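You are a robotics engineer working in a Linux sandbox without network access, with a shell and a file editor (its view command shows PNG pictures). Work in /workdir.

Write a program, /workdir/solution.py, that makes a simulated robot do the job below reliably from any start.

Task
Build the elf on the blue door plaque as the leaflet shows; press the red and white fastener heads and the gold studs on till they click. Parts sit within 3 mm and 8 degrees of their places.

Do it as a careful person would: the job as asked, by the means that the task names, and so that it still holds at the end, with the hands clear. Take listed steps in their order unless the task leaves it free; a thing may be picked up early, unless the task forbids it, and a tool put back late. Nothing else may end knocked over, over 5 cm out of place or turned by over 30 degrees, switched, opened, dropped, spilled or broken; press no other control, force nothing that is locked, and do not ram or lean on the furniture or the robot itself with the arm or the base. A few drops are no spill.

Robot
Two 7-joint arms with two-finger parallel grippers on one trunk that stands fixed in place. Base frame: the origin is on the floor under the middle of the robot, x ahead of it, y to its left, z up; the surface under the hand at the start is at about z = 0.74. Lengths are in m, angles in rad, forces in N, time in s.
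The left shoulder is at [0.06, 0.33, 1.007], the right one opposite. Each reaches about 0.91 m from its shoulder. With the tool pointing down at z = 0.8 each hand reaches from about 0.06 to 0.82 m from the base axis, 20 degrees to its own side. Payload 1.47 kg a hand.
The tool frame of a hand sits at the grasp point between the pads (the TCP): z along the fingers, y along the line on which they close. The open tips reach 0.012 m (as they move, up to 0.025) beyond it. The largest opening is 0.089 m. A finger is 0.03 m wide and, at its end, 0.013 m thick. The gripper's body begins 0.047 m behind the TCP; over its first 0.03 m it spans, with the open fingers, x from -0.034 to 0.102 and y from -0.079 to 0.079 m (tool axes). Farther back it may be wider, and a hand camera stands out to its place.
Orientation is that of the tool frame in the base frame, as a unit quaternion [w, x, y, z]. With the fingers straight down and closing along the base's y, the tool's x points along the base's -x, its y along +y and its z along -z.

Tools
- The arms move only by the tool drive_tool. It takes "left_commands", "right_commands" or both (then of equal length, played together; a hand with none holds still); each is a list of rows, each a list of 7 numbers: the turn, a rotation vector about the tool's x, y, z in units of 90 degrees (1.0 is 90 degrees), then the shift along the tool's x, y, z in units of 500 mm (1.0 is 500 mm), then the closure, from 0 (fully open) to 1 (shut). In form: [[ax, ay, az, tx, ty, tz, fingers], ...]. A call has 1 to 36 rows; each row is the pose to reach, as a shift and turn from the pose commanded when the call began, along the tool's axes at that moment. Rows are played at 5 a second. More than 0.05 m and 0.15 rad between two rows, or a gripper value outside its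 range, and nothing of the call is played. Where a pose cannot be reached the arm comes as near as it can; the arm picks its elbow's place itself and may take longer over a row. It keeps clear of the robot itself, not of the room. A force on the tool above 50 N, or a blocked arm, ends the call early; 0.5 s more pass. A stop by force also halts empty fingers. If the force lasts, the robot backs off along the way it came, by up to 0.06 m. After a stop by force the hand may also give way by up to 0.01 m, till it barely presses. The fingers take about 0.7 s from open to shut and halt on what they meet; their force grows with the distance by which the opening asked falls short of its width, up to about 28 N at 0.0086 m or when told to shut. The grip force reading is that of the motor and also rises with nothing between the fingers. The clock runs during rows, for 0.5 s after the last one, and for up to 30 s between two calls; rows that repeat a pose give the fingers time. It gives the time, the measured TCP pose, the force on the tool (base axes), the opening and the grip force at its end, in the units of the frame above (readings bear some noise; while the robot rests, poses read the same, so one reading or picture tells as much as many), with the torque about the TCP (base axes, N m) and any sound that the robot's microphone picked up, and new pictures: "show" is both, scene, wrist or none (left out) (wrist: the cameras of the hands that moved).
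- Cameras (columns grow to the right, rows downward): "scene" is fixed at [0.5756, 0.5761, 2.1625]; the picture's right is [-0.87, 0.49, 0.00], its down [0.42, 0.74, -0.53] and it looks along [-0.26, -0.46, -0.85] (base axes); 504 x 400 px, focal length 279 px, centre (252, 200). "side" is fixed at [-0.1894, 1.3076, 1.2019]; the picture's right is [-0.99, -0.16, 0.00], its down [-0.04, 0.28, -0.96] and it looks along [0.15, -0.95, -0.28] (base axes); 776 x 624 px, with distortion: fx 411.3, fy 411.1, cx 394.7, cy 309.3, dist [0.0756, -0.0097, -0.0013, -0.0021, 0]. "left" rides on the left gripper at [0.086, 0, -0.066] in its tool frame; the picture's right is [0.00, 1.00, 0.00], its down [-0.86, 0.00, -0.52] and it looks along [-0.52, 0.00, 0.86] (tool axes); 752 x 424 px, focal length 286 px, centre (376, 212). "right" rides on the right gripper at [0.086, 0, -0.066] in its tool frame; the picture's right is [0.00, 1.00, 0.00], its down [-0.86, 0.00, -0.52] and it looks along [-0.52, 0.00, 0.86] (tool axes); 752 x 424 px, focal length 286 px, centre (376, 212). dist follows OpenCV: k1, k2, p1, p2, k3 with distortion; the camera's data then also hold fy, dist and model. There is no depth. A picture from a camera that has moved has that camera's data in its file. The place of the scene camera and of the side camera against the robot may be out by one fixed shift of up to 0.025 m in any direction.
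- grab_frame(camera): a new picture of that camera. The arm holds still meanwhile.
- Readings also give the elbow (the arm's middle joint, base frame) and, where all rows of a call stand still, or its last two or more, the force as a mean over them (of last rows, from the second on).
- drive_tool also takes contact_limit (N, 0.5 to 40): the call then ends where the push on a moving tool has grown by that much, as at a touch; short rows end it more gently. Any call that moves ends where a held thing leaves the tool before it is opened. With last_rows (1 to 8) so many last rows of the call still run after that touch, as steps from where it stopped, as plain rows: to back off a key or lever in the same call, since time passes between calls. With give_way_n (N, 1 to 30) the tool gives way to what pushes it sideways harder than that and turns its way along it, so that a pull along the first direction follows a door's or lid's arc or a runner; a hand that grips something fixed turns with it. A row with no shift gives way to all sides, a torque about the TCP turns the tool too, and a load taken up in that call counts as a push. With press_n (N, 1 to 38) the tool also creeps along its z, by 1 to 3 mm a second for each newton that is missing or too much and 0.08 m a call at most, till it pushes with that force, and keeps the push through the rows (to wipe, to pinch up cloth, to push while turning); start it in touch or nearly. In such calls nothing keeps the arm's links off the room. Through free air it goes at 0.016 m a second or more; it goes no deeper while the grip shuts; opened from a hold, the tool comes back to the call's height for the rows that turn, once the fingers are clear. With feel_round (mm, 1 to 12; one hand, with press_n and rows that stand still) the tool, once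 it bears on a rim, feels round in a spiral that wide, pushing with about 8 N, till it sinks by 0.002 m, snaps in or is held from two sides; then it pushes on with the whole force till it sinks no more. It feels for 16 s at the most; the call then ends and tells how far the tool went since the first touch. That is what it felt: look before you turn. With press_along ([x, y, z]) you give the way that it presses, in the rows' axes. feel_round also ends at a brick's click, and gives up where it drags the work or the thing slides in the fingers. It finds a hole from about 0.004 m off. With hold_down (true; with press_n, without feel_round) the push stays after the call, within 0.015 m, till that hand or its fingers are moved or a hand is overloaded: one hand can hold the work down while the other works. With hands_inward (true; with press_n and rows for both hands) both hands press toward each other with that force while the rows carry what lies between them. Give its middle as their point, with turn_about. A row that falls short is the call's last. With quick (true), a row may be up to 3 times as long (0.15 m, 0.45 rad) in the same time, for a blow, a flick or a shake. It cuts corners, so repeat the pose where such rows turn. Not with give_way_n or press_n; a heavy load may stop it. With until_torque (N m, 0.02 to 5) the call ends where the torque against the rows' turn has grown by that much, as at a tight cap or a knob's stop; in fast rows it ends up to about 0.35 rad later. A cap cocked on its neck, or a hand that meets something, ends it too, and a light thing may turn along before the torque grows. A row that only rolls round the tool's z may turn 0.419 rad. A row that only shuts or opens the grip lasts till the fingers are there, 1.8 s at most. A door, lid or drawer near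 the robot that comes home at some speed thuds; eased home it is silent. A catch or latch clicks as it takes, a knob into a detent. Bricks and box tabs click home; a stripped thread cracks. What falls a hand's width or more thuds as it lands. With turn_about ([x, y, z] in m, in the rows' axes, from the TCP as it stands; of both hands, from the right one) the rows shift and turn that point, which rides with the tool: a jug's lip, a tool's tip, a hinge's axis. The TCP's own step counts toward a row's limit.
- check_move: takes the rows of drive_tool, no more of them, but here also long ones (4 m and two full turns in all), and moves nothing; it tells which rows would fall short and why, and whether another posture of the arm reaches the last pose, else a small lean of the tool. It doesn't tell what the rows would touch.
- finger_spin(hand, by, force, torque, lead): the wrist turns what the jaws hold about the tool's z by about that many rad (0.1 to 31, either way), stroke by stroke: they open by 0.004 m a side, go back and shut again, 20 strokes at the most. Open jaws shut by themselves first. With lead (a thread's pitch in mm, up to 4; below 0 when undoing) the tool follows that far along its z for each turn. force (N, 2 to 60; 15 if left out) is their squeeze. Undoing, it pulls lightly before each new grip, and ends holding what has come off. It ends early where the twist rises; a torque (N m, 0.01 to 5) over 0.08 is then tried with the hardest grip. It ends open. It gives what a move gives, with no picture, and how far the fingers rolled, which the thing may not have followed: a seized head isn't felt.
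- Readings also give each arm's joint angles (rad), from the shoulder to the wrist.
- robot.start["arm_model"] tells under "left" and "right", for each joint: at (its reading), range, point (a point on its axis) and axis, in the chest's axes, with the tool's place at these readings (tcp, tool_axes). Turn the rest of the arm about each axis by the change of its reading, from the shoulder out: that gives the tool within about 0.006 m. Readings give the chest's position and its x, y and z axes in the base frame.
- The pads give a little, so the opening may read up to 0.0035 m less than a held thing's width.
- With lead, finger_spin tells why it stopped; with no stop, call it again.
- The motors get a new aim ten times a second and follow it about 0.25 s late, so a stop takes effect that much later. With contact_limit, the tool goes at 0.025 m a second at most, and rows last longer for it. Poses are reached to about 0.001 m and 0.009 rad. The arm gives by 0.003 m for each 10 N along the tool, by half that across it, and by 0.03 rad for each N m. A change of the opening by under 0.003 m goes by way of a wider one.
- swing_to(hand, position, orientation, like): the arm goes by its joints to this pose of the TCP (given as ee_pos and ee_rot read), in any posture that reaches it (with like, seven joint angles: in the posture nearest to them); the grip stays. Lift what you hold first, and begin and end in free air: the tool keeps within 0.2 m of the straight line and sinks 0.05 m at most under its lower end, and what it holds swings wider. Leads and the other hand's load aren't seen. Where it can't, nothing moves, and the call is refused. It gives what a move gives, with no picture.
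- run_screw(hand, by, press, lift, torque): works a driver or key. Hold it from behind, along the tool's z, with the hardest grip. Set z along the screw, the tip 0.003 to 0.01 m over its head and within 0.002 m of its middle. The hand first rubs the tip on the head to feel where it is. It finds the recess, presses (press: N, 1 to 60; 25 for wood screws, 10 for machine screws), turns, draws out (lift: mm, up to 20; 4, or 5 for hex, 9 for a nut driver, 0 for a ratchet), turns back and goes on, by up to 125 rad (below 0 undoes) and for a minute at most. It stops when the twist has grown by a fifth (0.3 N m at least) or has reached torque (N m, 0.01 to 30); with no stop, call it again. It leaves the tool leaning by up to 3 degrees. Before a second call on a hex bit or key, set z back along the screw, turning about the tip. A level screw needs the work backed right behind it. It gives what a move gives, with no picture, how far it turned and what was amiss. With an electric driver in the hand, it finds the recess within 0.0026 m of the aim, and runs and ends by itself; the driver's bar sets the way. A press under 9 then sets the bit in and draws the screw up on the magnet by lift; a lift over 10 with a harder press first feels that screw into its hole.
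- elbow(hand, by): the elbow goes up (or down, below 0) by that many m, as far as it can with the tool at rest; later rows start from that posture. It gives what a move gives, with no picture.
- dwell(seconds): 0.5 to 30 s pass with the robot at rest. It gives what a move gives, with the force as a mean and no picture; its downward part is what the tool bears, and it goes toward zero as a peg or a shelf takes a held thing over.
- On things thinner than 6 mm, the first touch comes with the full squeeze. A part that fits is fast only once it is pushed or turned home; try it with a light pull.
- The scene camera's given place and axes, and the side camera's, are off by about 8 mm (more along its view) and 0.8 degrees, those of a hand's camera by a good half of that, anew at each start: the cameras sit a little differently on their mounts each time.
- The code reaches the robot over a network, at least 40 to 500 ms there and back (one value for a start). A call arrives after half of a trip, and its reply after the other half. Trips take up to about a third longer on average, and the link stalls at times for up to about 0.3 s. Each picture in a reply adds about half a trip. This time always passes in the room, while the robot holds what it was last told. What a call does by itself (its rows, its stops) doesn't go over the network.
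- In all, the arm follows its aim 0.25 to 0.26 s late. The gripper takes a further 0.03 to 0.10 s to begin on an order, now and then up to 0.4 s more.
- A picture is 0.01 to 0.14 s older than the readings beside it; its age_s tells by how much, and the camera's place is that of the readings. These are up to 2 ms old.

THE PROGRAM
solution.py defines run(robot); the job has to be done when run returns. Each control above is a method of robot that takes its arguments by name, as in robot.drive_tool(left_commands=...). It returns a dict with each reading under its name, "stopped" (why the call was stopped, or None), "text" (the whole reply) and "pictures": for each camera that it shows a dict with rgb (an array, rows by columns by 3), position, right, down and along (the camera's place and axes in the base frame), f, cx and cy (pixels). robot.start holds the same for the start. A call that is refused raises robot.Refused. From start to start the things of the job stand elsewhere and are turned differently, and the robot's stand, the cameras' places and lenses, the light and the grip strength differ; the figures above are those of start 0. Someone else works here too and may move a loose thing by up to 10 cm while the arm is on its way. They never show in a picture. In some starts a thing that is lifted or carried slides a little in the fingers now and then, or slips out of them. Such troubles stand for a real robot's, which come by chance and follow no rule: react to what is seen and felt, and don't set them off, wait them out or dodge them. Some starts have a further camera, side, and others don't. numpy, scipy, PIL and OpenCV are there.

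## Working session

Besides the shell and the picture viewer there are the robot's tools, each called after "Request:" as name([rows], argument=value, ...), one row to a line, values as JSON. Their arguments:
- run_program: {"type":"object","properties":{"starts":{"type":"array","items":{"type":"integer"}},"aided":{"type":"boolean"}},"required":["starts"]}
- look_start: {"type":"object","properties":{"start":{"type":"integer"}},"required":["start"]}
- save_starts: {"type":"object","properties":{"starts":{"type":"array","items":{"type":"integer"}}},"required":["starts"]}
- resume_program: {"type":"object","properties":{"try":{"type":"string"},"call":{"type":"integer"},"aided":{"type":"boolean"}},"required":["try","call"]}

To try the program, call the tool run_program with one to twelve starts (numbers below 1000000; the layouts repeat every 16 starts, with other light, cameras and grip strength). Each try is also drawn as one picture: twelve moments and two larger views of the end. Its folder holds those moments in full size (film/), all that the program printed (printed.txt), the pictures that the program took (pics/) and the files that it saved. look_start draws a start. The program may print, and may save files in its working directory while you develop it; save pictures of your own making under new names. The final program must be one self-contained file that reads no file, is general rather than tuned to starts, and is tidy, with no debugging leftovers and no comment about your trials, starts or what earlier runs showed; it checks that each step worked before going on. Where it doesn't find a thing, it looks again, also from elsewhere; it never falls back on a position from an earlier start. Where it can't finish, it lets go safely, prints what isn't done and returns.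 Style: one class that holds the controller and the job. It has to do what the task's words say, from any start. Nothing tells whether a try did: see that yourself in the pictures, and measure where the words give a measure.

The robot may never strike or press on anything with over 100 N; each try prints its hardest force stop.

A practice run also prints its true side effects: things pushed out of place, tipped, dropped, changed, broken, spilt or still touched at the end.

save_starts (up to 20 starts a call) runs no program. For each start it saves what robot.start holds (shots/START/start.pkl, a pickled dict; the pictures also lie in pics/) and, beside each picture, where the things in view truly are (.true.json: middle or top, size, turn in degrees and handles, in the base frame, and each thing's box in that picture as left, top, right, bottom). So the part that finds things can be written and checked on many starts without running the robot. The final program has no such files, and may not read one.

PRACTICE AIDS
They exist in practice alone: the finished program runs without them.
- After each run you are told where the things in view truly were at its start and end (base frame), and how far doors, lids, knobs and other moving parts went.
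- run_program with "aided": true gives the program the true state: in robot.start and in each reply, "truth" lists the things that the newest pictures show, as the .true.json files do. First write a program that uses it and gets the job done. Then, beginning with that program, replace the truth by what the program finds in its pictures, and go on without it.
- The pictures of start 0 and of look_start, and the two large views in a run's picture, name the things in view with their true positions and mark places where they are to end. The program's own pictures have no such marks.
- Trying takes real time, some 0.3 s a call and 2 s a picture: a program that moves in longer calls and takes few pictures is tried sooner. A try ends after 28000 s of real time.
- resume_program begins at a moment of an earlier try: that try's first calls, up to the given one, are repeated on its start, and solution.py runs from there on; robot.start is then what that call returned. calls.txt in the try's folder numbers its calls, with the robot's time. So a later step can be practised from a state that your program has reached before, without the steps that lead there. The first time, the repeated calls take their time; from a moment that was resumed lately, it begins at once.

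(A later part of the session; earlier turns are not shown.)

```bash
cd /workdir && cat src/00_head.py && cat src/15_caps.py
```

```text
"""Build the elf on the door plaque, in the leaflet's order.

Lengths are in m and angles in rad unless a comment says otherwise. Poses are 4x4 matrices. The plaque's frame has its
origin in the middle of the plaque's face, y toward the elf's head and z up. A flat part's frame lies in its printed
face.
"""
from itertools import chain, permutations, product
from types import SimpleNamespace as Record

import cv2
import numpy as np
from scipy.optimize import least_squares
from scipy.spatial import cKDTree
from scipy.spatial.transform import Rotation

MM = 0.001
DEG = np.pi / 180

# The robot.
SIDE = {"left": 1, "right": -1}
OTHER = {"left": "right", "right": "left"}
DOWN = np.diag([-1.0, 1.0, -1.0])
FULL_OPENING = 0.089
PAD_HALF = 0.015
FINGER_THICK = 0.013
FINGER_TIPS = np.array([0.0, 0.0, 0.02])
FINGER_GAP = 3.5 * MM
ARM_GIVE = 0.3 * MM  # for each newton along the tool
CAMERA_PLACE = np.array([0.086, 0.0, -0.066])
CAMERA_SLANT = 31 * DEG
CAMERA_DOUBT = 0.5 * MM
SHOULDER = np.array([0.06, 0.33, 1.007])
REACH = 0.635
PARKING = np.array([0.46, 0.5, 0.98])
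SWING_Z = 0.9
EASY_JOINTS = np.array([(-1.7, -2.0, -1.6, -3.05, -2.2, 0, -2.95), (1.7, 2.0, 1.6, 3.05, 2.2, 2.9, 2.95)])

# The kit.
TABLE_Z = 0.740
BOARD_Z = TABLE_Z + 6 * MM
FOAM_Z = TABLE_Z + 15 * MM
PLAQUE_Z = TABLE_Z + 14 * MM
PLAQUE_HALF = np.array([0.125, 0.165])
PLAQUE_BLUE = np.array([105, 122, 159])
PLAQUE_SEARCH = ((0.62, 0.03), (0.72, 0.03), (0.5, 0.03), (0.62, 0.18), (0.62, -0.15))
LEAFLET_HALF = 0.215
LEAFLET_LEAN = 30 * DEG
CLEAR_Z = PLAQUE_Z + 35 * MM
SURVEY_SPOTS = ((0.12, 0.22), (0.12, 0.44), (-0.11, 0.44), (-0.11, 0.22))
TABLE_HALF = np.array([0.3, 0.56])
THICK = 5.5 * MM
HOLE_RADIUS = 2.75 * MM
PEG_RADIUS = 2.4 * MM
CAP_RADIUS = 7 * MM
CAP_HEIGHT = 11 * MM
CAP_SOCKET = 6.2 * MM

# Where a thing is tried on its pegs, one after the other: mm along the tool's x and y.
OFFSETS = ((0, 0), (0, 0), (1.4, 0), (-1.4, 0), (0, 1.2), (0, -1.2))

# Pegs on the plaque's +x side, in mm: x, y and the height of the tip.
PEGS = {"shoulder": (31.0, 26.4, 17.7), "elbow": (67.65, 13.3, 17.7), "wrist": (80.4, -7.35, 13.0),
        "hip": (22.5, -49.15, 17.7), "knee": (32.6, -83.8, 17.7), "ankle": (38.2, -138.8, 17.7)}
EYE_PEGS = ((-14.25, 64.6, 19.0), (9.85, 64.6, 19.0))

# Spacers on the plaque, in mm: the radius of those round a peg, and the middle, half sizes and height of the head's.
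SPACERS = {"wrist": 9.5, "ankle": 12.5}
HEAD_SPACER = ((-3.5, 97.5), (20.0, 40.0), 11.3)

# Holes of the flat parts, in mm.
HOLES = {"sleeve": ((-19.45, 0), (19.45, 0)), "thigh": ((-18.05, 0), (18.05, 0)),
         "hand": ((67.55, 13.45), (80.55, -7.6)), "boot": ((32.6, -83.75), (38.2, -138.85)),
         "tunic": ((-31, 26.4), (31, 26.4), (-22.5, -49.15), (22.5, -49.15)), "head": ((-14.25, 64.6), (9.85, 64.6))}

# Raised knobs, in mm: middle, half sizes and height.
KNOBS = {"tunic": ((0.0, -32.3), (9.0, 7.0), 10.5), "head": ((-1.4, 53.6), (6.0, 6.0), 12.5)}

PAINT = {"card": (225, 222, 220), "green": (112, 174, 100), "pine": (64, 120, 100), "red": (218, 68, 38),
         "skin": (230, 190, 160), "orange": (240, 155, 50), "tan": (185, 152, 92), "black": (42, 42, 44),
         "hole": (55, 52, 50)}



# ---------------------------------------------------------------- caps: the fastener heads and the studs

def make_cap(colour, name, dome):
    """A cap's frame is in its middle, with z toward the dome; the points of bottom span its body."""
    rings = [(6.9, -5.5)] + [(radius, 1.8 + share * dome) for radius, share in ((6.9, 0), (5.9, 0.5), (3.7, 0.86), (1, 1))]
    outline = circle((0, 0), CAP_RADIUS)
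    return Record(kind=colour, name=name, middle=np.zeros(2), outline=outline, flat=False, face_down=False, grips=None,
                  top=np.vstack([face(outline, z * MM) for z in range(-5, 6)]),
                  bottom=np.vstack([at_height(circle((0, 0), radius, 24), z) for radius, z in rings]) * MM)


CAPS = {colour: make_cap(colour, f"{colour} {noun}", dome)
        for colour, noun, dome in (("red", "fastener head", 3.7), ("white", "fastener head", 3.7), ("gold", "stud", 4.7))}


def edge_field(view, blur):
    """Each pixel's edge direction as a doubled angle, of length 1 where the edge stands well out of the grain."""
    smooth = cv2.GaussianBlur(np.log(view.rgb + 30), (0, 0), blur)
    gx, gy = (cv2.Sobel(smooth, cv2.CV_32F, *order) for order in ((1, 0), (0, 1)))
    power = (gx ** 2 + gy ** 2).sum(-1)
    field = np.dstack([(gx ** 2 - gy ** 2).sum(-1), 2 * (gx * gy).sum(-1)])
    return field * (view.free / (power + 12 * np.percentile(power[::4, ::4], 35) + 1e-3))[..., None]


def across_sight(view, points):
    """Pixel steps for one metre in two directions across the line of sight to each point."""
    sight = unit(points - view.camera[:3, 3])
    first = unit(np.cross(sight, view.camera[:3, 1]))
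    return [(project(view, points + MM * way) - project(view, points)) / MM for way in (first, np.cross(sight, first))]


def roundness(view, field, points):
    """How well the picture's edges follow a cap-sized ring round each point, from -1 to 1."""
    middle, (first, second) = project(view, points), across_sight(view, points)
    total = 0
    for cos, sin in heading(np.arange(20) * 18 * DEG):
        way = cos * first + sin * second
        angle = np.arctan2(way[..., 1], way[..., 0])
        total += np.max([(sample(field, middle + way * radius) * heading(2 * angle)).sum(-1)
                         for radius in (CAP_RADIUS - 0.3 * MM, CAP_RADIUS + 0.9 * MM)], 0)
    return total / 20


def cap_tones(view, point, rings=((2, 6), (3.5, 12), (5, 18))):
    """The picture's colours on rings round a point; each ring is a radius in mm and a count."""
    first, second = across_sight(view, point)
    spots = np.vstack([circle((0, 0), radius * MM, count) for radius, count in rings])
    return sample(view.rgb, project(view, point) + spots[:, :1] * first + spots[:, 1:] * second)


def cap_colour(tones):
    red, yellow = tint(tones).T
    if np.percentile(red, 70) > max(0.11, 1.5 * np.median(yellow)):
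        return "red"
    if np.percentile(yellow, 65) > 0.135 and np.median(red) > 0.03:
        return "gold"
    if np.percentile(abs(yellow), 35) < 0.045 and abs(np.median(red)) < 0.06 and np.percentile(tones, 65) > 125:
        return "white"
    return None


def spot_caps(view, middle, half, level):
    """Round things of a cap's size and colour in a stretch of the table, taken to lie at this height."""
    grid = ground_grid(middle, half, 1.5 * MM)
    points = np.float32(at_height(grid.xy, level))
    usable = (sample(view.free, project(view, points)) > 0.9) & (unit(points - view.camera[:3, 3])[..., 2] < -0.6)
    if not usable.any():
        return []
    score = np.zeros(grid.shape, np.float32)
    score[usable] = roundness(view, edge_field(view, 0.7 * MM * view.f / (view.camera[2, 3] - level)), points[usable])
    score = cv2.GaussianBlur(score, (0, 0), 0.6)
    peaks = (score > 0.5) & (score == cv2.dilate(score, disc(6)))
    spots = [Record(place=place.astype(float), score=value, colour=cap_colour(cap_tones(view, place)), view=view)
             for place, value in zip(points[peaks], score[peaks])]
    return [spot for spot in spots if spot.colour]


def cap_edges(view, body, reach):
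    """Points on the rim of a cap's picture: outward normal, how far out the nearest edge lies along it, and weight."""
    hull = cv2.convexHull(np.float32(project(view, body)))[:, 0].astype(float)
    step = cv2.arcLength(np.float32(hull), True) / 47.9
    behind, spots, ahead = (along_outline(hull, step, shift * step) for shift in (-0.5, 0, 0.5))
    normals = unit(ahead - behind) @ np.array([[0, -1], [1, 0]])
    normals *= np.sign(((spots - spots.mean(0)) * normals).sum())
    steps = np.arange(-reach - 1, reach + 1.1, 0.25)
    line = spots[:, None] + normals[:, None] * steps[:, None]
    profile = sum(sample(view.rgb, line + side * (ahead - behind)[:, None]) for side in (-0.35, 0, 0.35)) / 3
    fall, mean = profile[:, :-6] - profile[:, 6:], (profile[:, :-6] + profile[:, 6:]) / 2
    darker = (fall * unit(mean)).sum(-1)
    hue = np.linalg.norm(fall - darker[..., None] * unit(mean), axis=-1)
    # The edge of a cap's shadow changes no hue and is brighter outside, so it counts for little.
    slope = np.hypot(5 * hue, np.maximum(darker, -0.2 * darker)) / np.sqrt(np.linalg.norm(mean, axis=-1) + 30)
    steps = steps[3:-3]
    peak = np.argmax(slope * (1 - 0.3 * (steps / reach) ** 2), 1)
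    top = slope.max(1)
    visible = sample(view.free, spots) > 0.9
    return Record(normals=normals, level=(spots * normals).sum(1) + steps[peak], offset=steps[peak], visible=visible,
                  weight=top ** 2 / (top ** 2 + 0.8 ** 2) * visible)


def fit_cap(views, shape, guess, spread):
    """Refine a cap's pose on its rim. spread is how far the guess may be out, in the cap's frame."""
    # The last unknown is by how many pixels blur makes the rim swell.
    trust, state = 1 / np.r_[spread, 0.15], np.zeros(6)

    def at(values):
        return guess @ nudge(np.r_[values[:5], 0])

    def residuals(values, seen):
        body = apply(at(values), shape.bottom)
        return np.concatenate([(project(view, body) @ edge.normals.T).max(0) + values[5] - edge.level
                               for view, edge in zip(views, seen)])

    for reach in (4, 3, 2, 1.5):
        seen = [cap_edges(view, apply(at(state), shape.bottom), reach) for view in views]
        error, strength = residuals(state, seen), np.concatenate([edge.weight for edge in seen])
        slopes = np.stack([(residuals(state + step * axis, seen) - error) / step
                           for step, axis in zip((1e-4, 1e-4, 1e-4, 0.02, 0.02, 1), np.eye(6))], 1)
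        change = np.zeros(6)
        for _ in range(4):
            weight = strength / (1 + ((error + slopes @ change) / (0.35 * reach)) ** 2) ** 2 / (0.6 * reach) ** 2
            normal = slopes.T @ (slopes * weight[:, None]) + np.diag(trust ** 2)
            change = -np.linalg.solve(normal, slopes.T @ (error * weight) + trust ** 2 * state)
        state += change
    seen = [cap_edges(view, apply(at(state), shape.bottom), 2.5) for view in views]
    hits = sum((edge.weight * np.exp(-((edge.offset - state[5]) / 0.8) ** 2)).sum() for edge in seen)
    return Record(pose=at(state), score=hits / max(sum(edge.visible.sum() for edge in seen), 24 * len(views)))


def hole_darkness(view, point):
    """How much darker than its surroundings a spot of a cap is, from 0 to 1."""
    inner, outer = (cap_tones(view, point, rings).max(1) for rings in (((0, 1), (1.1, 6)), ((4.6, 12),)))
    return 1 - np.median(inner) / np.percentile(outer, 30)


def cap_pose(place, yaw, slope):
    """A cap whose axis leans by slope from the upright; its y stays level."""
    return pose(Rotation.from_euler("ZY", (yaw, slope)).as_matrix(), place)


def locate_cap(views, cap, relief):
    """A cap's pose from close pictures: it may stand upright, lie on its side or stand on its dome."""
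    place = place_of(cap)
    spots = [max(spot_caps(view, place, 0.012, place[2]), key=lambda spot: spot.score, default=None) for view in views]
    eyes = np.array([view.camera[:3, 3] for view in views])
    if all(spots) and len(spots) > 1:
        across = [np.eye(3) - np.outer(way, way) for way in unit(np.array([spot.place for spot in spots]) - eyes)]
        place = np.linalg.solve(sum(across), sum(matrix @ eye for matrix, eye in zip(across, eyes)))
    sight = place - eyes.mean(0)

    def fit_as(yaw, slope):
        """The height of what the cap rests on is known better than the pictures tell it, so that one is preferred."""
        start = resting = cap_pose(place, yaw, slope)
        for _ in range(2):
            floor = relief.widened[2][cell_index(relief.grid, resting[:3, 3])]
            resting = moved(resting, sight * (floor - underside(cap.shape, resting)) / sight[2])
        swivel = 0.3 if slope == np.pi / 2 else 0.002
        spread = np.sqrt((start[:3, :3].T ** 2) @ np.square((4 * MM, 4 * MM, 0.05 * MM)))
        fits = [fit_cap(views, cap.shape, resting, (*spread, swivel, 0.002)),
                fit_cap(views, cap.shape, raised(start, -2 * MM), (5 * MM, 5 * MM, 5 * MM, swivel, 0.002))]
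        fits[1].score -= 0.12 if abs(fits[1].pose[2, 3] - resting[2, 3]) > 5.5 * MM else 0.3
        return best_of(fits)

    upright, inverted = fit_as(0, 0), fit_as(0, np.pi)
    socket = apply(inverted.pose, (0, 0, -CAP_HEIGHT / 2))
    inverted.score += 0.7 * np.mean([hole_darkness(view, socket) for view in views]) - 0.25
    lying = best_of(fit_as(yaw, np.pi / 2) for yaw in np.arange(0, 360, 30) * DEG)
    lying.score += 0.05 if abs(cap.pose[2, 2]) < 0.7 else -0.1
    best = best_of((upright, inverted, lying))
    axis, slope = best.pose[:3, 2], np.round(slope_of(best.pose) / (np.pi / 2)) * np.pi / 2
    return Record(shape=cap.shape, pose=cap_pose(best.pose[:3, 3], np.arctan2(axis[1], axis[0]), slope), score=best.score)
```

```bash
cd /workdir && cat src/25_plan.py
```

```text
# ---------------------------------------------------------------- the leaflet's steps

def peg_tip(name, side):
    return np.array(PEGS[name]) * (side, 1, 1) * MM


def make_steps():
    """The seats on the plaque, grouped by the leaflet's steps. slide is how far a thing goes down its pegs."""
    drawings = {drawing.name: drawing for drawing in DRAWINGS}
    sides = ((1, "right"), (-1, "left"))

    def link(kind, upper, lower, side, word):
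        start, end = peg_tip(upper, side), peg_tip(lower, side)
        place = flat_pose(*(start + end)[:2] / 2, THICK, np.arctan2(end[1] - start[1], end[0] - start[0]))
        return Record(name=f"{word} {kind}", shape=drawings[kind], pose=place, slide=start[2], done=False)

    def cover(name, drawing, floor=THICK, tip=peg_tip("hip", 1)[2]):
        return Record(name=name, shape=drawing, pose=flat_pose(*drawing.origin, floor + THICK, 0), slide=tip - floor,
                      done=False)

    def cap(colour, peg, side, word):
        place = pose(None, peg_tip(peg, side) + (0, 0, CAP_HEIGHT / 2 - CAP_SOCKET))
        return Record(name=f"{CAPS[colour].name} at the {word} {peg}", shape=CAPS[colour], pose=place, slide=CAP_SOCKET,
                      done=False)

    return [[link(*joints, *side) for joints in (("thigh", "hip", "knee"), ("sleeve", "shoulder", "elbow"))
             for side in sides],
            [cover("tunic", drawings["tunic"])],
            [cover(f"{word} {kind}", drawings[kind + (" (mirrored)" if side < 0 else "")])
             for kind in ("boot", "hand") for side, word in sides],
            [cap(*joint, *side) for joint in (("red", "shoulder"), ("red", "hip"), ("white", "elbow"), ("white", "knee"),
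                                              ("gold", "ankle")) for side in sides],
            [cover("head", drawings["head"], HEAD_SPACER[2] * MM, EYE_PEGS[0][2] * MM)]]


def make_fittings():
    """Points that cover the tops of the plaque's pegs and spacers."""
    tips = [peg_tip(name, side) for name in PEGS for side in (-1, 1)] + list(np.array(EYE_PEGS) * MM)
    middle, half, height = (np.array(value) * MM for value in HEAD_SPACER)
    return np.vstack([face(circle(tip[:2], PEG_RADIUS), tip[2]) for tip in tips] + [face(box(middle, half), height)]
                     + [face(circle(peg_tip(name, side)[:2], radius * MM), THICK)
                        for name, radius in SPACERS.items() for side in (-1, 1)])


FITTINGS = make_fittings()


# ---------------------------------------------------------------- grips

def bundle(grips):
    """Grips as arrays: the tool's pose, the width, how far the pads overlap the thing's side, and a cost."""
    tools, widths, overlaps, costs = map(np.array, zip(*grips))
    return Record(tools=tools, widths=widths, overlaps=overlaps, costs=costs)


def edge_grips(outline, top, depths, pivot):
    """Grips where the pads meet opposite edges of an outline squarely; those far from the pivot cost more."""
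    outline, grips = along_outline(outline, 0.2 * MM), []
    for yaw in np.arange(0, 360, 10) * DEG:
        # along points to the camera's side of the tool, across is the line on which the fingers close.
        along, across = -heading(yaw), heading(yaw + np.pi / 2)
        places = np.arange((outline @ along).min(), (outline @ along).max(), MM)
        slices = abs(outline @ along - places[:, None]) < 0.6 * MM
        high, low = (side * np.where(slices, side * outline @ across, -1).max(1) for side in (1, -1))
        slant = np.maximum(*(abs(np.gradient(cv2.blur(edge, (1, 3))[:, 0], MM)) for edge in (high, low)))
        square = (slant < 0.22) & (high - low < FULL_OPENING - 4 * FINGER_GAP) & (high - low > 8 * MM)
        for tilt, depth in product(np.array((-20, 0, 15, 30, 45, 55, 65)) * DEG, depths):
            # The pad's stretch beside its lowest corner that lies lower than the part's top.
            slope = max(np.tan(abs(tilt)), 1e-3)
            ends = np.array([-depth * slope, min(depth / slope, 2 * PAD_HALF * np.cos(tilt))]) * (-1 if tilt < 0 else 1)
            firm = ends * (1 - 2 * MM / depth) if tilt else ends + (3 * MM, -3 * MM)
            for corner in np.arange(places[0] - 0.03, places[-1] + 0.03, (6 if tilt == 0 else 2) * MM):
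                touched, held = ((places >= corner + min(span)) & (places <= corner + max(span)) for span in (ends, firm))
                if not (held & square).any():
                    continue
                far, near = high[touched].max(), low[touched].min()
                contacts = places[held & square & (high - low > far - near - 0.4 * MM)]
                if not len(contacts):
                    continue
                turn = tool_turn(yaw, tilt)
                tip = np.r_[corner * along + (far + near) / 2 * across, top - depth]
                tool = pose(turn, tip - turn @ (PAD_HALF * (1 if tilt < 0 else -1), 0, tip_depth(far - near)))
                lever = abs(contacts - pivot @ along).min()
                aside = abs(contacts.mean() - corner - firm.mean()) / np.ptp(firm)
                grips.append((tool, far - near, depth, lever / 0.03 + 0.6 * (depth != depths[0]) + aside
                              + 0.8 * abs(tilt - 10 * DEG) + 2 * slant[np.isin(places, contacts)].min()))
    return grips


def part_grips(drawing):
    """Tool poses in a flat part's frame: on its knob, if it has one, and on its edges."""
    knob = drawing.knob
    if not knob:
        return edge_grips(drawing.outline, 0, (4.4 * MM, 3 * MM), np.zeros(2))
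    return (edge_grips(knob.outline, knob.height, knob.height - np.array((3.5, 5)) * MM, drawing.middle)
            + [(*grip, cost + 3) for *grip, cost in edge_grips(drawing.outline, 0, (4.4 * MM,), drawing.middle)])


def cap_grips():
    """Tool poses in a cap's frame where the pads hold its straight side, from any way, or else its two ends."""
    side = np.c_[np.zeros(14), np.zeros(14), np.linspace(-5.25, 1.25, 14) * MM]
    tip, grips = tip_depth(2 * CAP_RADIUS), []
    asides = np.array((-11, -9, -7, -4, 0, 4, 7, 9, 11)) * MM
    for tilt, aside, depth in product(np.arange(-180, 180, 10) * DEG, asides, np.arange(-1, 10) * MM):
        turn = tool_turn(0, tilt)
        tool = pose(turn, -turn @ (aside, 0, tip - depth))
        # The pads must reach past the cap's axis to both sides, or they would squeeze it out.
        points = apply(inv(tool), side + np.array([-2 * MM, 2 * MM])[:, None, None] * (1, 0, 0))
        overlap = 0.5 * MM * ((abs(points[..., 0]) < PAD_HALF) & (points[..., 2] < tip)).all(0).sum()
        if overlap >= 2.5 * MM:
            grips.append((tool, 2 * CAP_RADIUS, overlap, 0.4 * max(5.5 * MM - overlap, 0) / MM + abs(aside) / 0.05
                          + 0.4 * abs(np.sin(tilt - 5 * DEG))))
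    for way, aside, depth in product((-1, 1), asides, np.array((3, 4.5, 6)) * MM):
        turn = np.array([(0, way, 0), (0, 0, way), (1, 0, 0)]).T
        tool = pose(turn, -turn @ (aside, 0, tip_depth(CAP_HEIGHT) - depth))
        grips.append((tool, CAP_HEIGHT, depth + MM, 4 - 0.4 * depth / MM + abs(aside) / 0.02))
    return grips


def ball_grips():
    """Tool poses round a point where the pads hold a cap at that point whichever way it lies."""
    tip, grips = tip_depth(2 * CAP_RADIUS), []
    for tilt, roll, aside, depth in product(np.arange(-30, 61, 10) * DEG, np.array((0, -15, 15)) * DEG,
                                            np.array((-13, -11, -8, 0, 8, 11, 13)) * MM, np.array((0.5, 2, 4)) * MM):
        turn = tool_turn(0, tilt, roll)
        grips.append((pose(turn, -turn @ (aside, 0, tip - depth)), 2 * CAP_RADIUS + MM, depth + 2.5 * MM,
                      min(depth, PAD_HALF - abs(aside)) / -MM + 4 + 4 * abs(roll)))
    return grips


BALL = Record(flat=False, grips=bundle(ball_grips()))


def grips_of(shape):
    shape.grips = shape.grips or bundle(part_grips(shape) if shape.flat else cap_grips())
    return shape.grips


def alike(shape, at):
    """The poses in which a thing looks just as it does at this one."""
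    count = 24 if not shape.flat else 2 if shape.symmetric else 1
    return [at @ flat_pose(0, 0, 0, 2 * np.pi * turn / count) for turn in range(count)]


# ---------------------------------------------------------------- room for the hand

# Points on a finger, as its x, its distance out from the pad and its distance back from the tip.
FINGER_CORNERS = np.array([(x, y, 0) for x in (-15, 15) for y in (1, 16.5)]) * MM
FINGER_SKIN = np.array([(x, y, 0) for x in range(-15, 16, 3) for y in (1, 5, 9, 13, 16.5)]
                       + [(x, y + 0.35 * back * (y > 9), back) for x in (-15, 15) for y in (2, 9, 16.5)
                          for back in (3, 7, 12, 18, 25, 32)]
                       + [(x, 16.5 + 0.35 * back, back) for x in (-9, -3, 3, 9) for back in (7, 14, 22)]) * MM
GRIPPER_SKIN = np.array([(x, y, z) for y in np.linspace(-79, 79, 9)
                         for x, z in ((-34, -47), (0, -47), (34, -47), (68, -47), (102, -47), (-34, -77))]
                        + [(118, y, -80) for y in (-25, 0, 25)]
                        + [(*rim, z) for rim in circle((0, 0), 55, 8) for z in (-130, -200)]) * MM


def make_relief(grid, ground, plaque, leaflet, things):
    """How high the table and all on it stand, also widened by several margins."""
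    ground = ground.copy()
    fill(ground, cells(grid, apply(plaque, box((0, 0), PLAQUE_HALF))), PLAQUE_Z)
    heights = np.maximum(ground, leaflet_height(leaflet, grid.xy), dtype=np.float32)
    points = np.vstack([apply(plaque, FITTINGS)] + [apply(thing.pose, thing.shape.top) for thing in things])
    np.maximum.at(heights, cell_index(grid, points), points[:, 2])
    return Record(grid=grid, ground=ground, plaque=plaque, taken=cv2.dilate(np.uint8(heights > ground), disc(6)) > 0,
                  widened=[cv2.dilate(heights, kernel) for kernel in (disc(1), disc(2), disc(4), np.ones((25, 25)))])


def finger_points(tools, widths, skin):
    local = np.stack(np.broadcast_arrays(skin[:, 0], widths[:, None] / 2 + skin[:, 1],
                                         tip_depth(widths)[:, None] - skin[:, 2]), -1)
    return np.concatenate([local, local * (1, -1, 1)], 1) @ tools[:, :3, :3].transpose(0, 2, 1) + tools[:, None, :3, 3]


def crowding(relief, tools, widths, skin):
    """How tight it is for the hand at these poses: 0 with room all round, infinite where it would collide."""
    points = finger_points(tools, widths, skin)
    index = cell_index(relief.grid, points)
    close, near, wide = ((heights[index] - points[..., 2]).max(1) / MM for heights in relief.widened[:3])
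    cost = np.where(close > 0.8, np.inf, 2 * np.clip(close + 0.7, 0, None) + 2.5 * (near > 0.8) + 0.7 * (wide > 0.8))
    if skin is FINGER_SKIN:
        points = GRIPPER_SKIN @ tools[:, :3, :3].transpose(0, 2, 1) + tools[:, None, :3, 3]
        body = (relief.widened[3][cell_index(relief.grid, points)] - points[..., 2]).max(1) / MM
        cost += np.where(body > -4, np.inf, np.clip(body + 12, 0, None) / 8)
    return cost


def hold_costs(relief, grips, places):
    """For each hand and grip, the cost of holding a thing at the best of these places, and that place's number."""
    best, which = np.full((2, len(grips.tools)), np.inf), np.zeros((2, len(grips.tools)), int)
    for number, place in enumerate(places):
        tools = place.pose @ grips.tools
        index = np.flatnonzero((tools[:, 2, 2] < -0.4) & (abs(tools[:, 2, 1]) < 0.55))
        for skin in (FINGER_CORNERS, FINGER_SKIN):
            cost = crowding(relief, tools[index], grips.widths[index], skin)
            index, cost = index[cost < np.inf], cost[cost < np.inf]
        if place.seat:
            # The camera tells the place of the thing in the hand less well the flatter it looks at it.
            cost += 0.4 / unit(tools[index, :3, :3] @ (FINGER_TIPS - CAMERA_PLACE))[:, 2] ** 2 - 0.4
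            # A part that is held far from its holes turns in the fingers when the pegs rub.
            cost += ((grips.tools[index, :2, :3] @ FINGER_TIPS + grips.tools[index, :2, 3]) ** 2).sum(1) / 0.035 ** 2
        loads = np.array([strain(hand, tools[index]) for hand in SIDE])
        cost = np.where(loads < 1, cost + 2 * loads ** 2 + place.cost, np.inf)
        which[:, index] = np.where(cost < best[:, index], number, which[:, index])
        best[:, index] = np.minimum(cost, best[:, index])
    return best, which


# ---------------------------------------------------------------- planning a move

REGRIP_COST = 3.0


def seat_places(plaque, seats):
    """Where a thing may be let go on these seats: a flat part may also be left to slide the last bit by itself."""
    return [Record(pose=raised(plaque @ at, lift * MM), cost=0.35 * lift * seat.shape.flat, seat=seat, aim=at,
                   lift=lift * MM)
            for seat in seats for at in alike(seat.shape, seat.pose)
            for lift in ((0.5, 2.5, 5) if seat.shape.flat else (-0.3,))]


def free_places(relief, shape):
    """Some poses, well apart, in which a thing could be laid down on the plaque or next to it."""
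    spots = ground_grid(relief.plaque[:3, 3], (0.13, 0.26), 0.015).xy.reshape(-1, 2)
    footprint = shape.top[::7, :2] - shape.middle if shape.flat else face(circle((0, 0), 0.024), 0)[::7, :2]
    places = []
    for yaw in np.arange(0, 180 if shape.flat and shape.symmetric else 360, 30) * DEG:
        turn = flat_pose(0, 0, 0, yaw)
        index = cell_index(relief.grid, spots[:, None] + apply(turn, footprint)[:, :2])
        levels = relief.ground[index]
        costs = np.ptp(levels, axis=1) / (4 * MM if shape.flat else 0.1 * MM) + (levels.max(1) < PLAQUE_Z - MM) * 3.0
        costs = np.where(relief.taken[index].any(1) | (costs > (4 if shape.flat else 1)), np.inf, costs)
        for _ in range(5):
            number = np.argmin(costs + np.linalg.norm(spots - (0.55, 0), axis=1))
            if costs[number] < np.inf:
                at = moved(turn @ pose(None, (*-shape.middle, 0)), (*spots[number], levels[number].max()))
                places.append(Record(pose=at, cost=costs[number]))
                costs[np.linalg.norm(spots - spots[number], axis=1) < 0.07] = np.inf
    return places


def toppling_places(relief, back):
    """Poses in which a face-down part stands on its edge, past upright, and falls face up onto a free place."""
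    places = []
    for place, way in product(free_places(relief, back.front)[::2], heading(np.arange(0, 360, 40) * DEG)):
        lying = place.pose @ nudge((0, 0, 0, 0, np.pi, 0))
        foot = min(apply(lying, back.outline), key=lambda point: point[:2] @ way)
        for lean, drop, cost in ((60, 2, 0), (70, 2, 0.8), (60, 14, 1.2), (70, 14, 2)):
            at = nudge((*foot, *lean * DEG * way[::-1] * (1, -1), 0)) @ moved(lying, -foot)
            places.append(Record(pose=raised(at, drop * MM), cost=0.3 * place.cost + cost, seat=None))
    return places


def rests_for(relief, shape, flips):
    """Ways to lay a thing down for a new grip: each has the poses to let go in and those to take it up from."""
    def laid(place, slope, drop, cost):
        at = place.pose @ cap_pose((0, 0, 0), 0, slope * DEG)
        at = raised(at, place.pose[2, 3] - underside(shape, at) + drop * MM)
        return [Record(pose=at @ flat_pose(0, 0, 0, spin), cost=place.cost + cost, seat=None)
                for spin in ((0, np.pi) if not shape.flat or shape.symmetric else (0,))]

    rests = []
    for place in free_places(relief, shape):
        # A cap that is let go at a slant falls onto its base, or onto its side.
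        standing = [(0, 0.3, 0)] + [(0, 2.0, 1)] * shape.flat + [(15, 0.5, 0.5), (15, 2.5, 1.2)] * flips
        lying = [(90, 0.5, 0), (105, 0.5, 0.3), (105, 2.5, 1.0)]
        for ways in [standing] + [lying] * flips:
            rests.append(Record(down=[way for values in ways for way in laid(place, *values)],
                                up=laid(place, ways[0][0], 0, 0)))
    return rests


def plan_move(relief, thing, goals, failures, most=3):
    """The hand, grip and place for the next move of a thing toward one of the goals, with up to so many regrips."""
    grips = grips_of(thing.shape)
    sources = [Record(pose=at, cost=0.0, seat=None) for at in alike(thing.shape, thing.pose)]
    first, source = hold_costs(relief, grips, sources)
    tools = np.array([place.pose for place in sources])[source] @ grips.tools
    for failure in failures:
        first += 3 * ((np.linalg.norm(tools[..., :3, 3] - failure.tool[:3, 3], axis=-1) < 0.02)
                      & (abs(tools[..., :3, 1] @ failure.tool[:3, 1]) > 0.9))
    onward, which = hold_costs(relief, grips, goals)
    places = list(goals)
    if most and (first + grips.costs + onward).min() > REGRIP_COST + 2 and first.min() < np.inf:
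        rests = rests_for(relief, thing.shape, not thing.shape.flat and bool(slope_of(thing.pose) > np.pi / 4))
        for rest in rests:
            rest.take, rest.lay = hold_costs(relief, grips, rest.up)[0], hold_costs(relief, grips, rest.down)
            rest.number = len(places)
            places += rest.down
        for _ in range(most):
            for rest, value in [(rest, (rest.take + grips.costs + onward).min()) for rest in rests]:
                cost = rest.lay[0] + REGRIP_COST + value
                which, onward = np.where(cost < onward, rest.number + rest.lay[1], which), np.minimum(cost, onward)
    costs = first + grips.costs + onward
    hand, grip = np.unravel_index(costs.argmin(), costs.shape)
    width = grips.widths[grip]
    bounds = (width - 3.5 * MM, width + 3.5 * MM) if thing.shape.flat else (width - 1.4 * MM, 2 * CAP_RADIUS + 1.4 * MM)
    return Record(cost=costs.min(), hand=list(SIDE)[hand], grip=grips.tools[grip], overlap=grips.overlaps[grip],
                  width=width, bounds=bounds, source=sources[source[hand, grip]].pose, place=places[which[hand, grip]])


def plan_rescue(relief, cap, failures):
    """A move that lifts a cap out of a tight spot with no heed of its axis and lays it down in the open."""
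    goals = [Record(pose=raised(place.pose, CAP_RADIUS), cost=place.cost, seat=None)
             for place in free_places(relief, cap.shape)]
    move = plan_move(relief, Record(shape=BALL, pose=pose(None, place_of(cap))), goals, failures, 0)
    turn = inv(move.source) @ cap.pose
    move.grip, move.source, move.place.pose = inv(turn) @ move.grip, cap.pose, move.place.pose @ turn
    move.bounds = (CAP_HEIGHT - 1.4 * MM, 2 * CAP_RADIUS + 3.5 * MM)
    return move
```

```bash
cd /workdir && cat src/40_controller.py src/50_run.py && cut -c1-200 src/05_data.py
```

```text
# ---------------------------------------------------------------- the robot and its job

class ElfBuilder:
    """Drives both arms and builds the elf. A step that goes wrong raises RuntimeError and is then tried anew."""

    def __init__(self, robot):
        self.robot = robot
        self.reply = robot.start
        self.opening = {hand: FULL_OPENING for hand in SIDE}
        self.mount = {hand: np.eye(4) for hand in SIDE}
        self.shift = {hand: np.zeros(3) for hand in SIDE}
        self.gain = {hand: np.ones(3, np.float32) for hand in SIDE}
        self.parked = set()
        self.plaque = self.leaflet = self.grid = self.ground = None
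        self.steps = make_steps()
        self.loose = []
        self.load = None
        self.failures = []
        self.last_place = None
        self.searches = 0

    # ------------------------------------------------------------ moving

    def tool(self, hand):
        """The tool's measured pose, in the frame that both arms agree on."""
        w, x, y, z = self.reply[hand + "_ee_rot"]
        return pose(Rotation.from_quat((x, y, z, w)).as_matrix(), self.reply[hand + "_ee_pos"] + self.shift[hand])

    def width(self, hand):
        return self.reply[hand + "_gripper_width"]

    def force(self, hand):
        return np.array(self.reply[hand + "_force"])

    def drive(self, hand, poses, opening=None, **options):
        """Play these poses as rows. Tells whether the arm went all the way."""
        if opening is not None:
            self.opening[hand] = opening
        closure = float(np.clip(1 - self.opening[hand] / FULL_OPENING, 0, 1))
        start = self.tool(hand)
        for first in range(0, len(poses), 20):
            batch = poses[first:first + 20]
            rows = [row_for(start, target, closure) for target in batch]
            self.reply = self.robot.drive_tool(**{hand + "_commands": rows}, **options)
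            if self.reply["stopped"] or "out of reach" in self.reply["text"]:
                return False
            start = batch[-1]
        return True

    def move(self, hand, *targets, opening=None, step=0.045, rest=1, **options):
        poses = path(hand, (self.tool(hand),) + targets, step)
        return self.drive(hand, poses + poses[-1:] * rest, opening, **options)

    def ease(self, hand, *targets, step, **options):
        """A short move under force control, which also lands closer to its aim than a plain one."""
        return self.move(hand, *targets, step=step, **{"give_way_n": 15, **options})

    def set_opening(self, hand, opening):
        self.drive(hand, [self.tool(hand)] * 2, opening)

    def joints(self, hand):
        return np.array(self.reply[hand + "_joint angles"])

    def at_ease(self, hand):
        return ((EASY_JOINTS[0] < self.joints(hand)) & (self.joints(hand) < EASY_JOINTS[1])).all()

    def swing(self, hand, tool):
        """Swing to this pose in the posture with the elbow up, from which no joint's end is near; False if it can't."""
        arm, joints = arm_shape(hand, tool), self.joints(hand)
        like = np.array([-SIDE[hand] * arm.bearing, 0.2, 0, joints[3], 0, abs(arm.bend), SIDE[hand] * arm.twist])
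        x, y, z, w = Rotation.from_matrix(tool[:3, :3]).as_quat()
        try:
            self.reply = self.robot.swing_to(hand=hand, position=(tool[:3, 3] - self.shift[hand]).tolist(),
                                             orientation=[w, x, y, z], like=like.tolist())
        except self.robot.Refused:
            return False
        return True

    def raise_elbow(self, hand):
        """Change to the posture with the elbow up, in place if that can be done, or else at the parking place."""
        tool = self.tool(hand)
        self.move(hand, raised(tool, max(SWING_Z - tool[2, 3], 0)))
        if not self.swing(hand, self.tool(hand)):
            # A flipped wrist swings back in little room only while the tool points outward.
            pointing = parking(hand, 25 * DEG)
            self.head_for(hand, pointing)
            self.swing(hand, pointing @ pose(None, (0.07, 0, 0.07)))

    def rise(self, hand):
        """Go straight up till the hand and its load are clear of all that lies on the table."""
        tool = self.tool(hand)
        clear = clear_of_table(tool, self.load_of(hand))
        if clear[2, 3] - tool[2, 3] > 2 * MM:
            self.move(hand, clear, step=0.015, rest=0)

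    def head_for(self, hand, target, opening=None):
        """Set off through free air for a pose. Tells whether the arm got there."""
        self.check_load(hand)
        poses = route(hand, self.tool(hand), target, self.load_of(hand), self.leaflet)
        arrived = self.drive(hand, poses + poses[-1:] * 2, opening)
        self.check_load(hand)
        if self.reply["stopped"]:
            raise RuntimeError(f"the {hand} arm was stopped on its way")
        return arrived

    def travel(self, hand, target, opening=None):
        """Go through free air to a pose, or to just above it if it is too low to be reached that way."""
        self.parked.discard(hand)
        self.rise(hand)
        for attempt in range(4):
            if self.head_for(hand, target, opening) and (attempt or self.at_ease(hand)):
                return
            self.raise_elbow(hand)
        raise RuntimeError(f"the {hand} arm doesn't get to its place")

    def park(self, hand):
        if hand not in self.parked:
            self.travel(hand, parking(hand))
            self.parked.add(hand)

    # ------------------------------------------------------------ looking

    def view_from(self, hand, picture):
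        axes = Rotation.from_matrix(np.stack([picture[name] for name in ("right", "down", "along")], 1)).as_matrix()
        given = pose(axes, picture["position"] + self.shift[hand])
        view = Record(hand=hand, rgb=picture["rgb"] * self.gain[hand], f=picture["f"], given=given,
                      centre=np.array([picture["cx"], picture["cy"]]) - 0.5, camera=given @ self.mount[hand],
                      tool=self.tool(hand), opening=self.width(hand))
        view.free = free_mask(view)
        return view

    def look(self, hand):
        return self.view_from(hand, self.robot.grab_frame(camera=hand)["pictures"][hand])

    def look_from(self, hand, tool):
        self.park(OTHER[hand])
        self.travel(hand, tool, FULL_OPENING)
        return self.look(hand)

    def look_at(self, hand, target, distance, turn=0.0, tilt=CAMERA_SLANT):
        return self.look_from(hand, camera_pose(hand, target, distance, turn, tilt))

    def look_closely(self, hand, target, distance, turn=0.0):
        """Two pictures of a spot, from left and right of it."""
        tool = camera_pose(hand, target, distance, turn, 18 * DEG, 6 * DEG)
        return [self.look_from(hand, moved(tool, side * 0.05 * tool[:3, 1])) for side in (-1, 1)]

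    def find_plaque(self, views=()):
        """The plaque's pose, from these pictures or else from new ones."""
        fresh = (self.look_at(hand, np.array([x, y, PLAQUE_Z]), 0.32) for x, y in PLAQUE_SEARCH for hand in SIDE)
        for view in chain(views, fresh):
            seen = plaque_from_flakes(view)
            if seen:
                return flat_pose(*seen.pose[:2, 3], PLAQUE_Z, yaw_of(seen.pose))
        raise RuntimeError("the plaque isn't to be seen")

    def track_plaque(self, views):
        """Follow the plaque if these pictures show that it has been shifted."""
        for view in views:
            if seen := plaque_from_flakes(view, self.plaque) or plaque_from_flakes(view):
                corners = box((0, 0), PLAQUE_HALF)
                found = flat_pose(*seen.pose[:2, 3], PLAQUE_Z, yaw_of(seen.pose))
                away = np.linalg.norm(apply(found, seen.points.mean(0)) - view.camera[:3, 3])
                if abs(apply(found, corners) - apply(self.plaque, corners)).max() > 4 * MM * max(away / 0.24, 1) ** 2:
                    self.plaque = found
                return

    def calibrate(self, hand):
        """Find on the plaque how the hand's camera sits on its mount and renders colours, and the arm's offset."""
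        views = [self.look_at(hand, self.plaque[:3, 3], distance, turn, tilt * DEG) for distance, turn, tilt in (
            (0.3, 0, 31), (0.25, -1.3, 10), (0.22, 0, 0), (0.25, 1.3, 10), (0.22, 0, 42))]
        plaque, scatter = self.plaque, np.inf
        for slack in (30 * MM, 6 * MM):
            sightings = [(view, seen) for view in views if (seen := plaque_from_flakes(view, plaque, slack))]
            if len(sightings) < 4:
                break
            self.mount[hand], plaque, scatter = fit_mount(sightings)
            for view in views:
                view.camera = view.given @ self.mount[hand]
        if scatter > 0.6:
            raise RuntimeError(f"the {hand} camera's pictures of the plaque don't agree")
        if not self.shift[OTHER[hand]].any():
            self.plaque = flat_pose(*plaque[:2, 3], PLAQUE_Z, yaw_of(plaque))
        shift = self.plaque[:3, 3] - plaque[:3, 3]
        spots = apply(plaque, circle((0, -0.005), 0.012, 8))
        gain = np.float32(PLAQUE_BLUE / np.median([sample(view.rgb, project(view, spots)) for view in views], (0, 1)))
        self.shift[hand] += shift
        self.gain[hand] *= gain
        for view in views:
            view.rgb, view.camera = view.rgb * gain, moved(view.camera, shift)
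        return views


def run(robot):
    ElfBuilder(robot).build()
# The snow flakes printed on the plaque: x,y in the plaque's frame, in units of 0.01 mm.
FLAKES = """
    -9246,15085 7855,15044 6771,14483 -11632,11194 -9747,12319 -8232,9235 7547,10774 8038,9140 -11057,7178 -8240,8261
    -7924,7136 5894,8290 7312,7358 7537,8308 8012,7424 10389,8836 10612,8256 11513,8789 -8516,6169 -7650,6067
    -6532,5518 4997,5933 6212,6299 -11857,4102 -10700,3885 -9807,3592 6946,4082 8337,4857 8370,3606 9613,3914
    11471,4983 -8392,2108 9088,1580 9670,2831 11396,2022 11970,2215 -9885,-7 -5349,-25 10262,-94 -11017,-2748
    -5800,-2541 7193,-3984 11362,-3578 -7075,-6317 10635,-6336 11077,-5437 4968,-7693 6310,-8093 10352,-7778
    -9017,-10041 -7543,-10192 -6310,-9683 -669,-9719 10401,-10486 -9861,-12191 -8293,-11167 -575,-12921 6434,-12337
    9109,-11754 -11453,-13657 -9877,-13016 -8661,-13009 -8210,-13782 -7619,-13342 1099,-13235
"""

# The print of each flat part as coloured polygons, painted in this order: x,y in units of 0.1 mm. "card" is the
# outline. Hand and boot are those for the plaque's +x side; the other two are their mirror images.
PRINTS = {
    "sleeve": """
        card: -303,15 -302,-21 -291,-52 -278,-71 -249,-95 -209,-109 -6,-140 232,-103 257,-90 283,-65 303,-15 302,21
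            291,52 278,71 249,95 209,109 6,140 -232,103 -257,90 -283,65;
        green: -295,13 -295,-13 -287,-41 -271,-67 -245,-88 -209,-101 -6,-132 20,-131 228,-96 253,-83 276,-61 287,-41
            295,-13 295,13 287,41 271,67 245,88 209,101 6,132 -20,131 -228,96 -253,83 -276,61 -287,41;
    """,
    "thigh": """
        card: -317,28 -319,-13 -308,-57 -286,-92 -248,-123 -185,-142 -14,-169 52,-165 190,-141 240,-127 274,-104
            296,-78 310,-52 319,-13 317,28 302,69 286,92 248,123 185,142 14,169 -52,165 -190,141 -240,127 -286,92
            -308,57;
        red: -309,26 -311,-11 -300,-55 -279,-88 -244,-116 -185,-134 -14,-161 52,-157 190,-133 236,-120 270,-97 292,-70
            303,-47 311,-11 309,26 295,65 279,88 244,116 185,134 14,161 -52,157 -190,133 -236,120 -256,108 -279,88
            -300,55;
    """,
    "hand": """
        card: 596,196 570,175 554,142 552,92 562,50 592,-2 656,-74 661,-112 678,-147 676,-187 687,-217 712,-239
            768,-252 779,-267 790,-300 784,-350 751,-462 754,-500 773,-510 786,-506 807,-488 825,-488 836,-498
            849,-531 859,-537 879,-532 904,-510 918,-511 943,-529 961,-527 976,-506 977,-450 986,-435 1009,-432
            1042,-452 1055,-449 1065,-438 1063,-402 1012,-266 1003,-207 1010,-188 1025,-172 1091,-130 1112,-111
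            1119,-96 1115,-78 1105,-70 1087,-68 1052,-79 1008,-102 983,-99 971,-82 961,-51 943,-29 933,5 921,25 897,43
            859,50 844,59 794,186 765,221 732,227 687,201;
        green: 750,219 729,218 689,193 662,190 609,192 600,189 581,176 563,144 560,94 565,68 578,34 604,-4 645,-50
            663,-65 671,-65 698,-48 728,-38 742,-12 762,4 778,10 816,5 831,18 838,30 839,40 830,71 786,184 764,212;
        skin: 1105,-79 1098,-76 1083,-77 1056,-86 1010,-110 938,-128 929,-133 860,-202 781,-230 778,-245 795,-286
            798,-324 759,-464 758,-484 764,-500 780,-500 792,-490 799,-478 817,-419 823,-407 832,-402 838,-417
            847,-504 857,-528 863,-530 875,-525 885,-506 888,-488 888,-420 890,-410 895,-408 901,-415 925,-501
            941,-520 952,-522 959,-519 966,-510 970,-493 969,-453 958,-379 958,-359 961,-355 968,-356 986,-375
            1010,-417 1027,-437 1042,-444 1055,-439 1059,-430 1055,-404 1004,-268 997,-238 995,-205 1001,-187
            1015,-170 1051,-143 1087,-123 1105,-107 1111,-95 1110,-85;
    """,
    "boot": """
        card: 234,-742 204,-765 182,-792 159,-833 152,-868 156,-906 187,-986 185,-999 159,-1043 160,-1081 185,-1116
            233,-1132 246,-1143 249,-1157 244,-1179 255,-1203 259,-1254 256,-1280 207,-1317 189,-1344 177,-1380
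            175,-1419 183,-1445 185,-1483 200,-1526 223,-1552 256,-1567 294,-1567 347,-1558 366,-1561 432,-1611
            474,-1624 513,-1619 568,-1589 597,-1587 649,-1595 698,-1578 727,-1554 748,-1511 749,-1469 736,-1441
            717,-1422 694,-1411 681,-1411 671,-1422 678,-1450 675,-1465 664,-1475 648,-1476 625,-1467 582,-1437
            550,-1428 541,-1406 559,-1384 562,-1367 547,-1323 515,-1279 472,-1261 460,-1244 453,-1112 462,-1097
            501,-1070 515,-1039 512,-1006 475,-957 484,-866 468,-821 433,-774 400,-749 368,-733 303,-722 261,-730;
        green: 193,-1410 197,-1427 193,-1441 197,-1489 209,-1521 229,-1544 249,-1555 265,-1558 294,-1557 347,-1548
            365,-1550 379,-1557 438,-1603 466,-1613 493,-1614 509,-1610 539,-1590 567,-1579 598,-1577 641,-1586
            670,-1580 692,-1570 718,-1549 733,-1523 740,-1500 737,-1465 727,-1446 711,-1430 693,-1421 684,-1421
            681,-1429 691,-1453 687,-1473 666,-1486 643,-1485 620,-1476 578,-1446 547,-1441 536,-1436 524,-1407
            515,-1395 517,-1387 532,-1379 532,-1375 482,-1369 452,-1355 429,-1357 412,-1371 403,-1410 385,-1436
            376,-1443 364,-1440 344,-1420 336,-1407 329,-1385 318,-1374 305,-1368 283,-1370 248,-1395 205,-1404;
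        pine: 550,-1357 531,-1314 516,-1294 499,-1280 483,-1274 472,-1273 461,-1277 440,-1298 416,-1312 367,-1324
            327,-1325 305,-1322 282,-1314 260,-1298 252,-1298 228,-1311 201,-1343 187,-1383 185,-1416 192,-1437
            259,-1422 283,-1408 293,-1398 299,-1397 305,-1403 312,-1425 325,-1443 363,-1477 377,-1482 392,-1473
            424,-1433 432,-1416 436,-1389 441,-1384 447,-1384 473,-1397 519,-1401 525,-1390 551,-1377;
        red: 448,-1236 440,-1230 399,-1249 356,-1259 308,-1260 274,-1253 269,-1260 280,-1271 309,-1277 370,-1276
            398,-1270 441,-1249;
        red: 444,-1152 441,-1145 436,-1143 398,-1160 342,-1175 306,-1177 258,-1169 254,-1177 265,-1187 287,-1193
            323,-1197 353,-1196 382,-1191 414,-1180 437,-1167;
        red: 364,-742 316,-732 286,-734 256,-742 231,-756 202,-782 171,-831 163,-862 164,-895 197,-981 199,-997
            173,-1034 167,-1063 176,-1092 191,-1108 204,-1115 225,-1121 267,-1123 385,-1106 473,-1081 492,-1065
            502,-1047 505,-1036 502,-1009 490,-990 473,-977 464,-964 474,-882 472,-859 465,-838 444,-803 424,-780
            399,-760;
    """,
    "tunic": """
        card: -477,409 -500,375 -498,362 -419,350 -405,325 -488,150 -470,137 -421,131 -330,146 -312,121 -359,24
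            -425,-77 -430,-139 -417,-191 -437,-227 -506,-285 -588,-306 -630,-354 -637,-426 -599,-492 -540,-524
            -495,-567 -410,-567 -340,-619 -296,-619 -226,-596 -181,-614 -127,-614 -82,-658 -33,-666 15,-649 88,-659
            152,-624 216,-615 259,-587 337,-596 369,-585 407,-554 484,-550 618,-447 639,-378 605,-304 542,-270
            475,-277 414,-211 413,-92 310,103 324,127 412,124 474,152 428,224 382,326 396,350 449,355 465,366 456,394
            423,426 402,435 -446,432;
        green: -502,-301 -494,-309 -467,-320 -415,-321 -379,-343 -334,-343 -293,-379 -279,-380 -246,-370 -198,-378
            -165,-400 -140,-445 -92,-446 -57,-468 -43,-469 -9,-444 8,-437 24,-437 54,-447 80,-463 126,-440 170,-442
            178,-434 189,-406 220,-380 243,-372 300,-378 325,-348 361,-330 394,-331 415,-311 460,-296 466,-285
            399,-207 404,-179 400,-167 410,-134 399,-76 315,67 304,69 291,52 287,90 -286,90 -290,-23 -310,56 -318,64
            -329,63 -362,4 -405,-54 -420,-90 -422,-137 -417,-163 -410,-177 -395,-187 -391,-196 -409,-200 -440,-242
            -465,-266 -495,-286;
        pine: -492,372 -491,366 -482,361 -436,358 -383,363 -375,356 -412,290 -440,217 -480,161 -480,152 -470,145
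            -398,140 -349,151 -319,167 -306,166 -300,156 -302,126 -325,67 -309,56 -292,-27 -283,-44 -273,-46 -254,-41
            -173,-2 -139,24 -115,52 -109,53 -103,46 -93,2 -76,-30 -33,-91 -11,-116 -1,-120 8,-117 26,-96 77,-15 89,10
            100,53 109,53 139,22 161,7 258,-36 274,-39 284,-27 295,59 312,73 293,127 294,149 304,153 338,136 379,129
            438,138 459,147 467,157 427,208 381,310 356,349 357,358 364,363 424,360 457,368 457,378 443,397 407,426
            -441,425 -457,417;
        tan: -202,370 -204,360 -197,337 -161,304 -160,291 -167,267 -163,240 -148,231 -103,221 -86,183 -62,166 -47,166
            -6,183 46,165 64,168 82,208 93,220 107,226 133,227 147,235 153,259 141,300 150,312 178,331 183,344 179,362
            162,371 -41,396 -181,379;
        black: 404,-177 398,-173 348,-210 312,-222 205,-219 116,-267 107,-262 -99,-262 -108,-250 -203,-223 -358,-209
            -365,-214 -352,-224 -276,-259 -116,-316 -106,-329 116,-329 241,-286 329,-247 378,-215 396,-208 402,-198;
    """,
    "head": """
        card: -607,1521 -635,1507 -660,1474 -669,1396 -714,1355 -728,1321 -727,1282 -691,1227 -642,1205 -616,1153
            -589,1129 -601,1076 -594,1025 -569,996 -531,978 -522,947 -473,886 -492,829 -517,821 -605,892 -636,896
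            -650,867 -628,817 -588,768 -501,693 -443,560 -407,530 -350,514 -324,469 -214,361 -114,306 -94,270 -72,254
            56,251 81,274 100,316 240,383 345,490 416,636 473,702 479,827 538,941 560,1020 557,1053 521,1064 465,991
            432,996 421,1029 432,1091 469,1169 464,1214 430,1261 384,1286 358,1336 297,1394 271,1522 235,1560 194,1584
            94,1597 -3,1573 -196,1573 -260,1544 -363,1448 -422,1478 -495,1475 -556,1515;
        skin: 553,1038 544,1055 521,1055 458,967 434,954 415,960 397,997 325,989 269,1031 225,1024 169,1048 116,1006
            46,997 22,981 -35,1038 -68,1009 -114,991 -191,1001 -243,951 -304,951 -360,897 -445,879 -476,796 -529,817
            -614,888 -636,887 -642,869 -594,785 -494,697 -426,554 -385,530 -349,538 -323,507 -316,472 -225,381
            -166,338 -100,311 -88,276 -69,261 32,253 74,278 89,321 165,349 252,402 338,494 378,582 385,645 422,653
            465,704 473,837 530,943;
        orange: 29,755 37,743 46,741 104,765 126,766 150,759 151,766 129,790 103,800 68,797 42,782 31,768;
        orange: -205,766 -203,759 -161,764 -106,743 -92,744 -83,756 -86,772 -99,785 -118,796 -147,802 -169,798
            -186,788;
        orange: -28,1052 -39,1052 -75,1019 -119,1002 -159,1003 -195,1016 -212,992 -242,965 -267,957 -307,965 -339,927
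            -367,907 -409,892 -448,892 -456,885 -473,834 -480,792 -474,729 -462,680 -456,668 -450,667 -443,701
            -434,701 -417,646 -368,535 -336,503 -319,501 -300,561 -300,587 -312,628 -327,658 -359,703 -375,735
            -377,779 -371,802 -356,826 -344,831 -340,826 -337,782 -318,759 -309,793 -298,814 -279,835 -252,853
            -196,869 -99,876 -31,902 7,941 18,965 23,994 12,1020;
        orange: 33,1009 31,999 42,966 66,927 100,898 136,883 157,882 141,904 135,922 139,947 156,969 178,978 201,977
            222,969 244,949 264,910 265,881 252,845 222,800 252,801 296,824 306,822 297,755 298,715 305,687 334,627
            373,592 382,594 406,673 411,761 405,812 413,815 434,790 440,789 446,800 449,830 448,880 437,941 406,1008
            395,1011 366,999 334,999 306,1011 273,1044 225,1036 190,1049 172,1063 164,1062 138,1034 111,1017 84,1008;
        red: 63,467 55,470 33,452 -2,438 -38,439 -84,463 -89,461 -82,437 -61,412 -45,402 -10,394 17,401 37,414 59,447;
        red: 370,1299 354,1328 329,1358 284,1396 282,1460 274,1494 260,1525 227,1556 190,1577 144,1588 94,1589 -1,1565
            -64,1564 -144,1572 -196,1565 -238,1548 -282,1516 -319,1481 -357,1433 -357,1381 -365,1350 -336,1311
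            -325,1265 -329,1233 -348,1195 -379,1166 -425,1149 -440,1107 -467,1091 -487,1091 -499,1096 -532,1131
            -565,1125 -578,1111 -591,1085 -593,1056 -587,1030 -565,1003 -552,996 -499,989 -434,994 -369,1019 -320,1050
            -263,1103 -233,1137 -183,1215 -137,1267 -108,1285 -79,1295 -46,1297 -29,1293 -7,1282 16,1263 46,1274
            73,1276 114,1262 131,1303 149,1323 177,1339 208,1347 238,1343 267,1328 291,1304 312,1266 368,1285;
    """,
}
```

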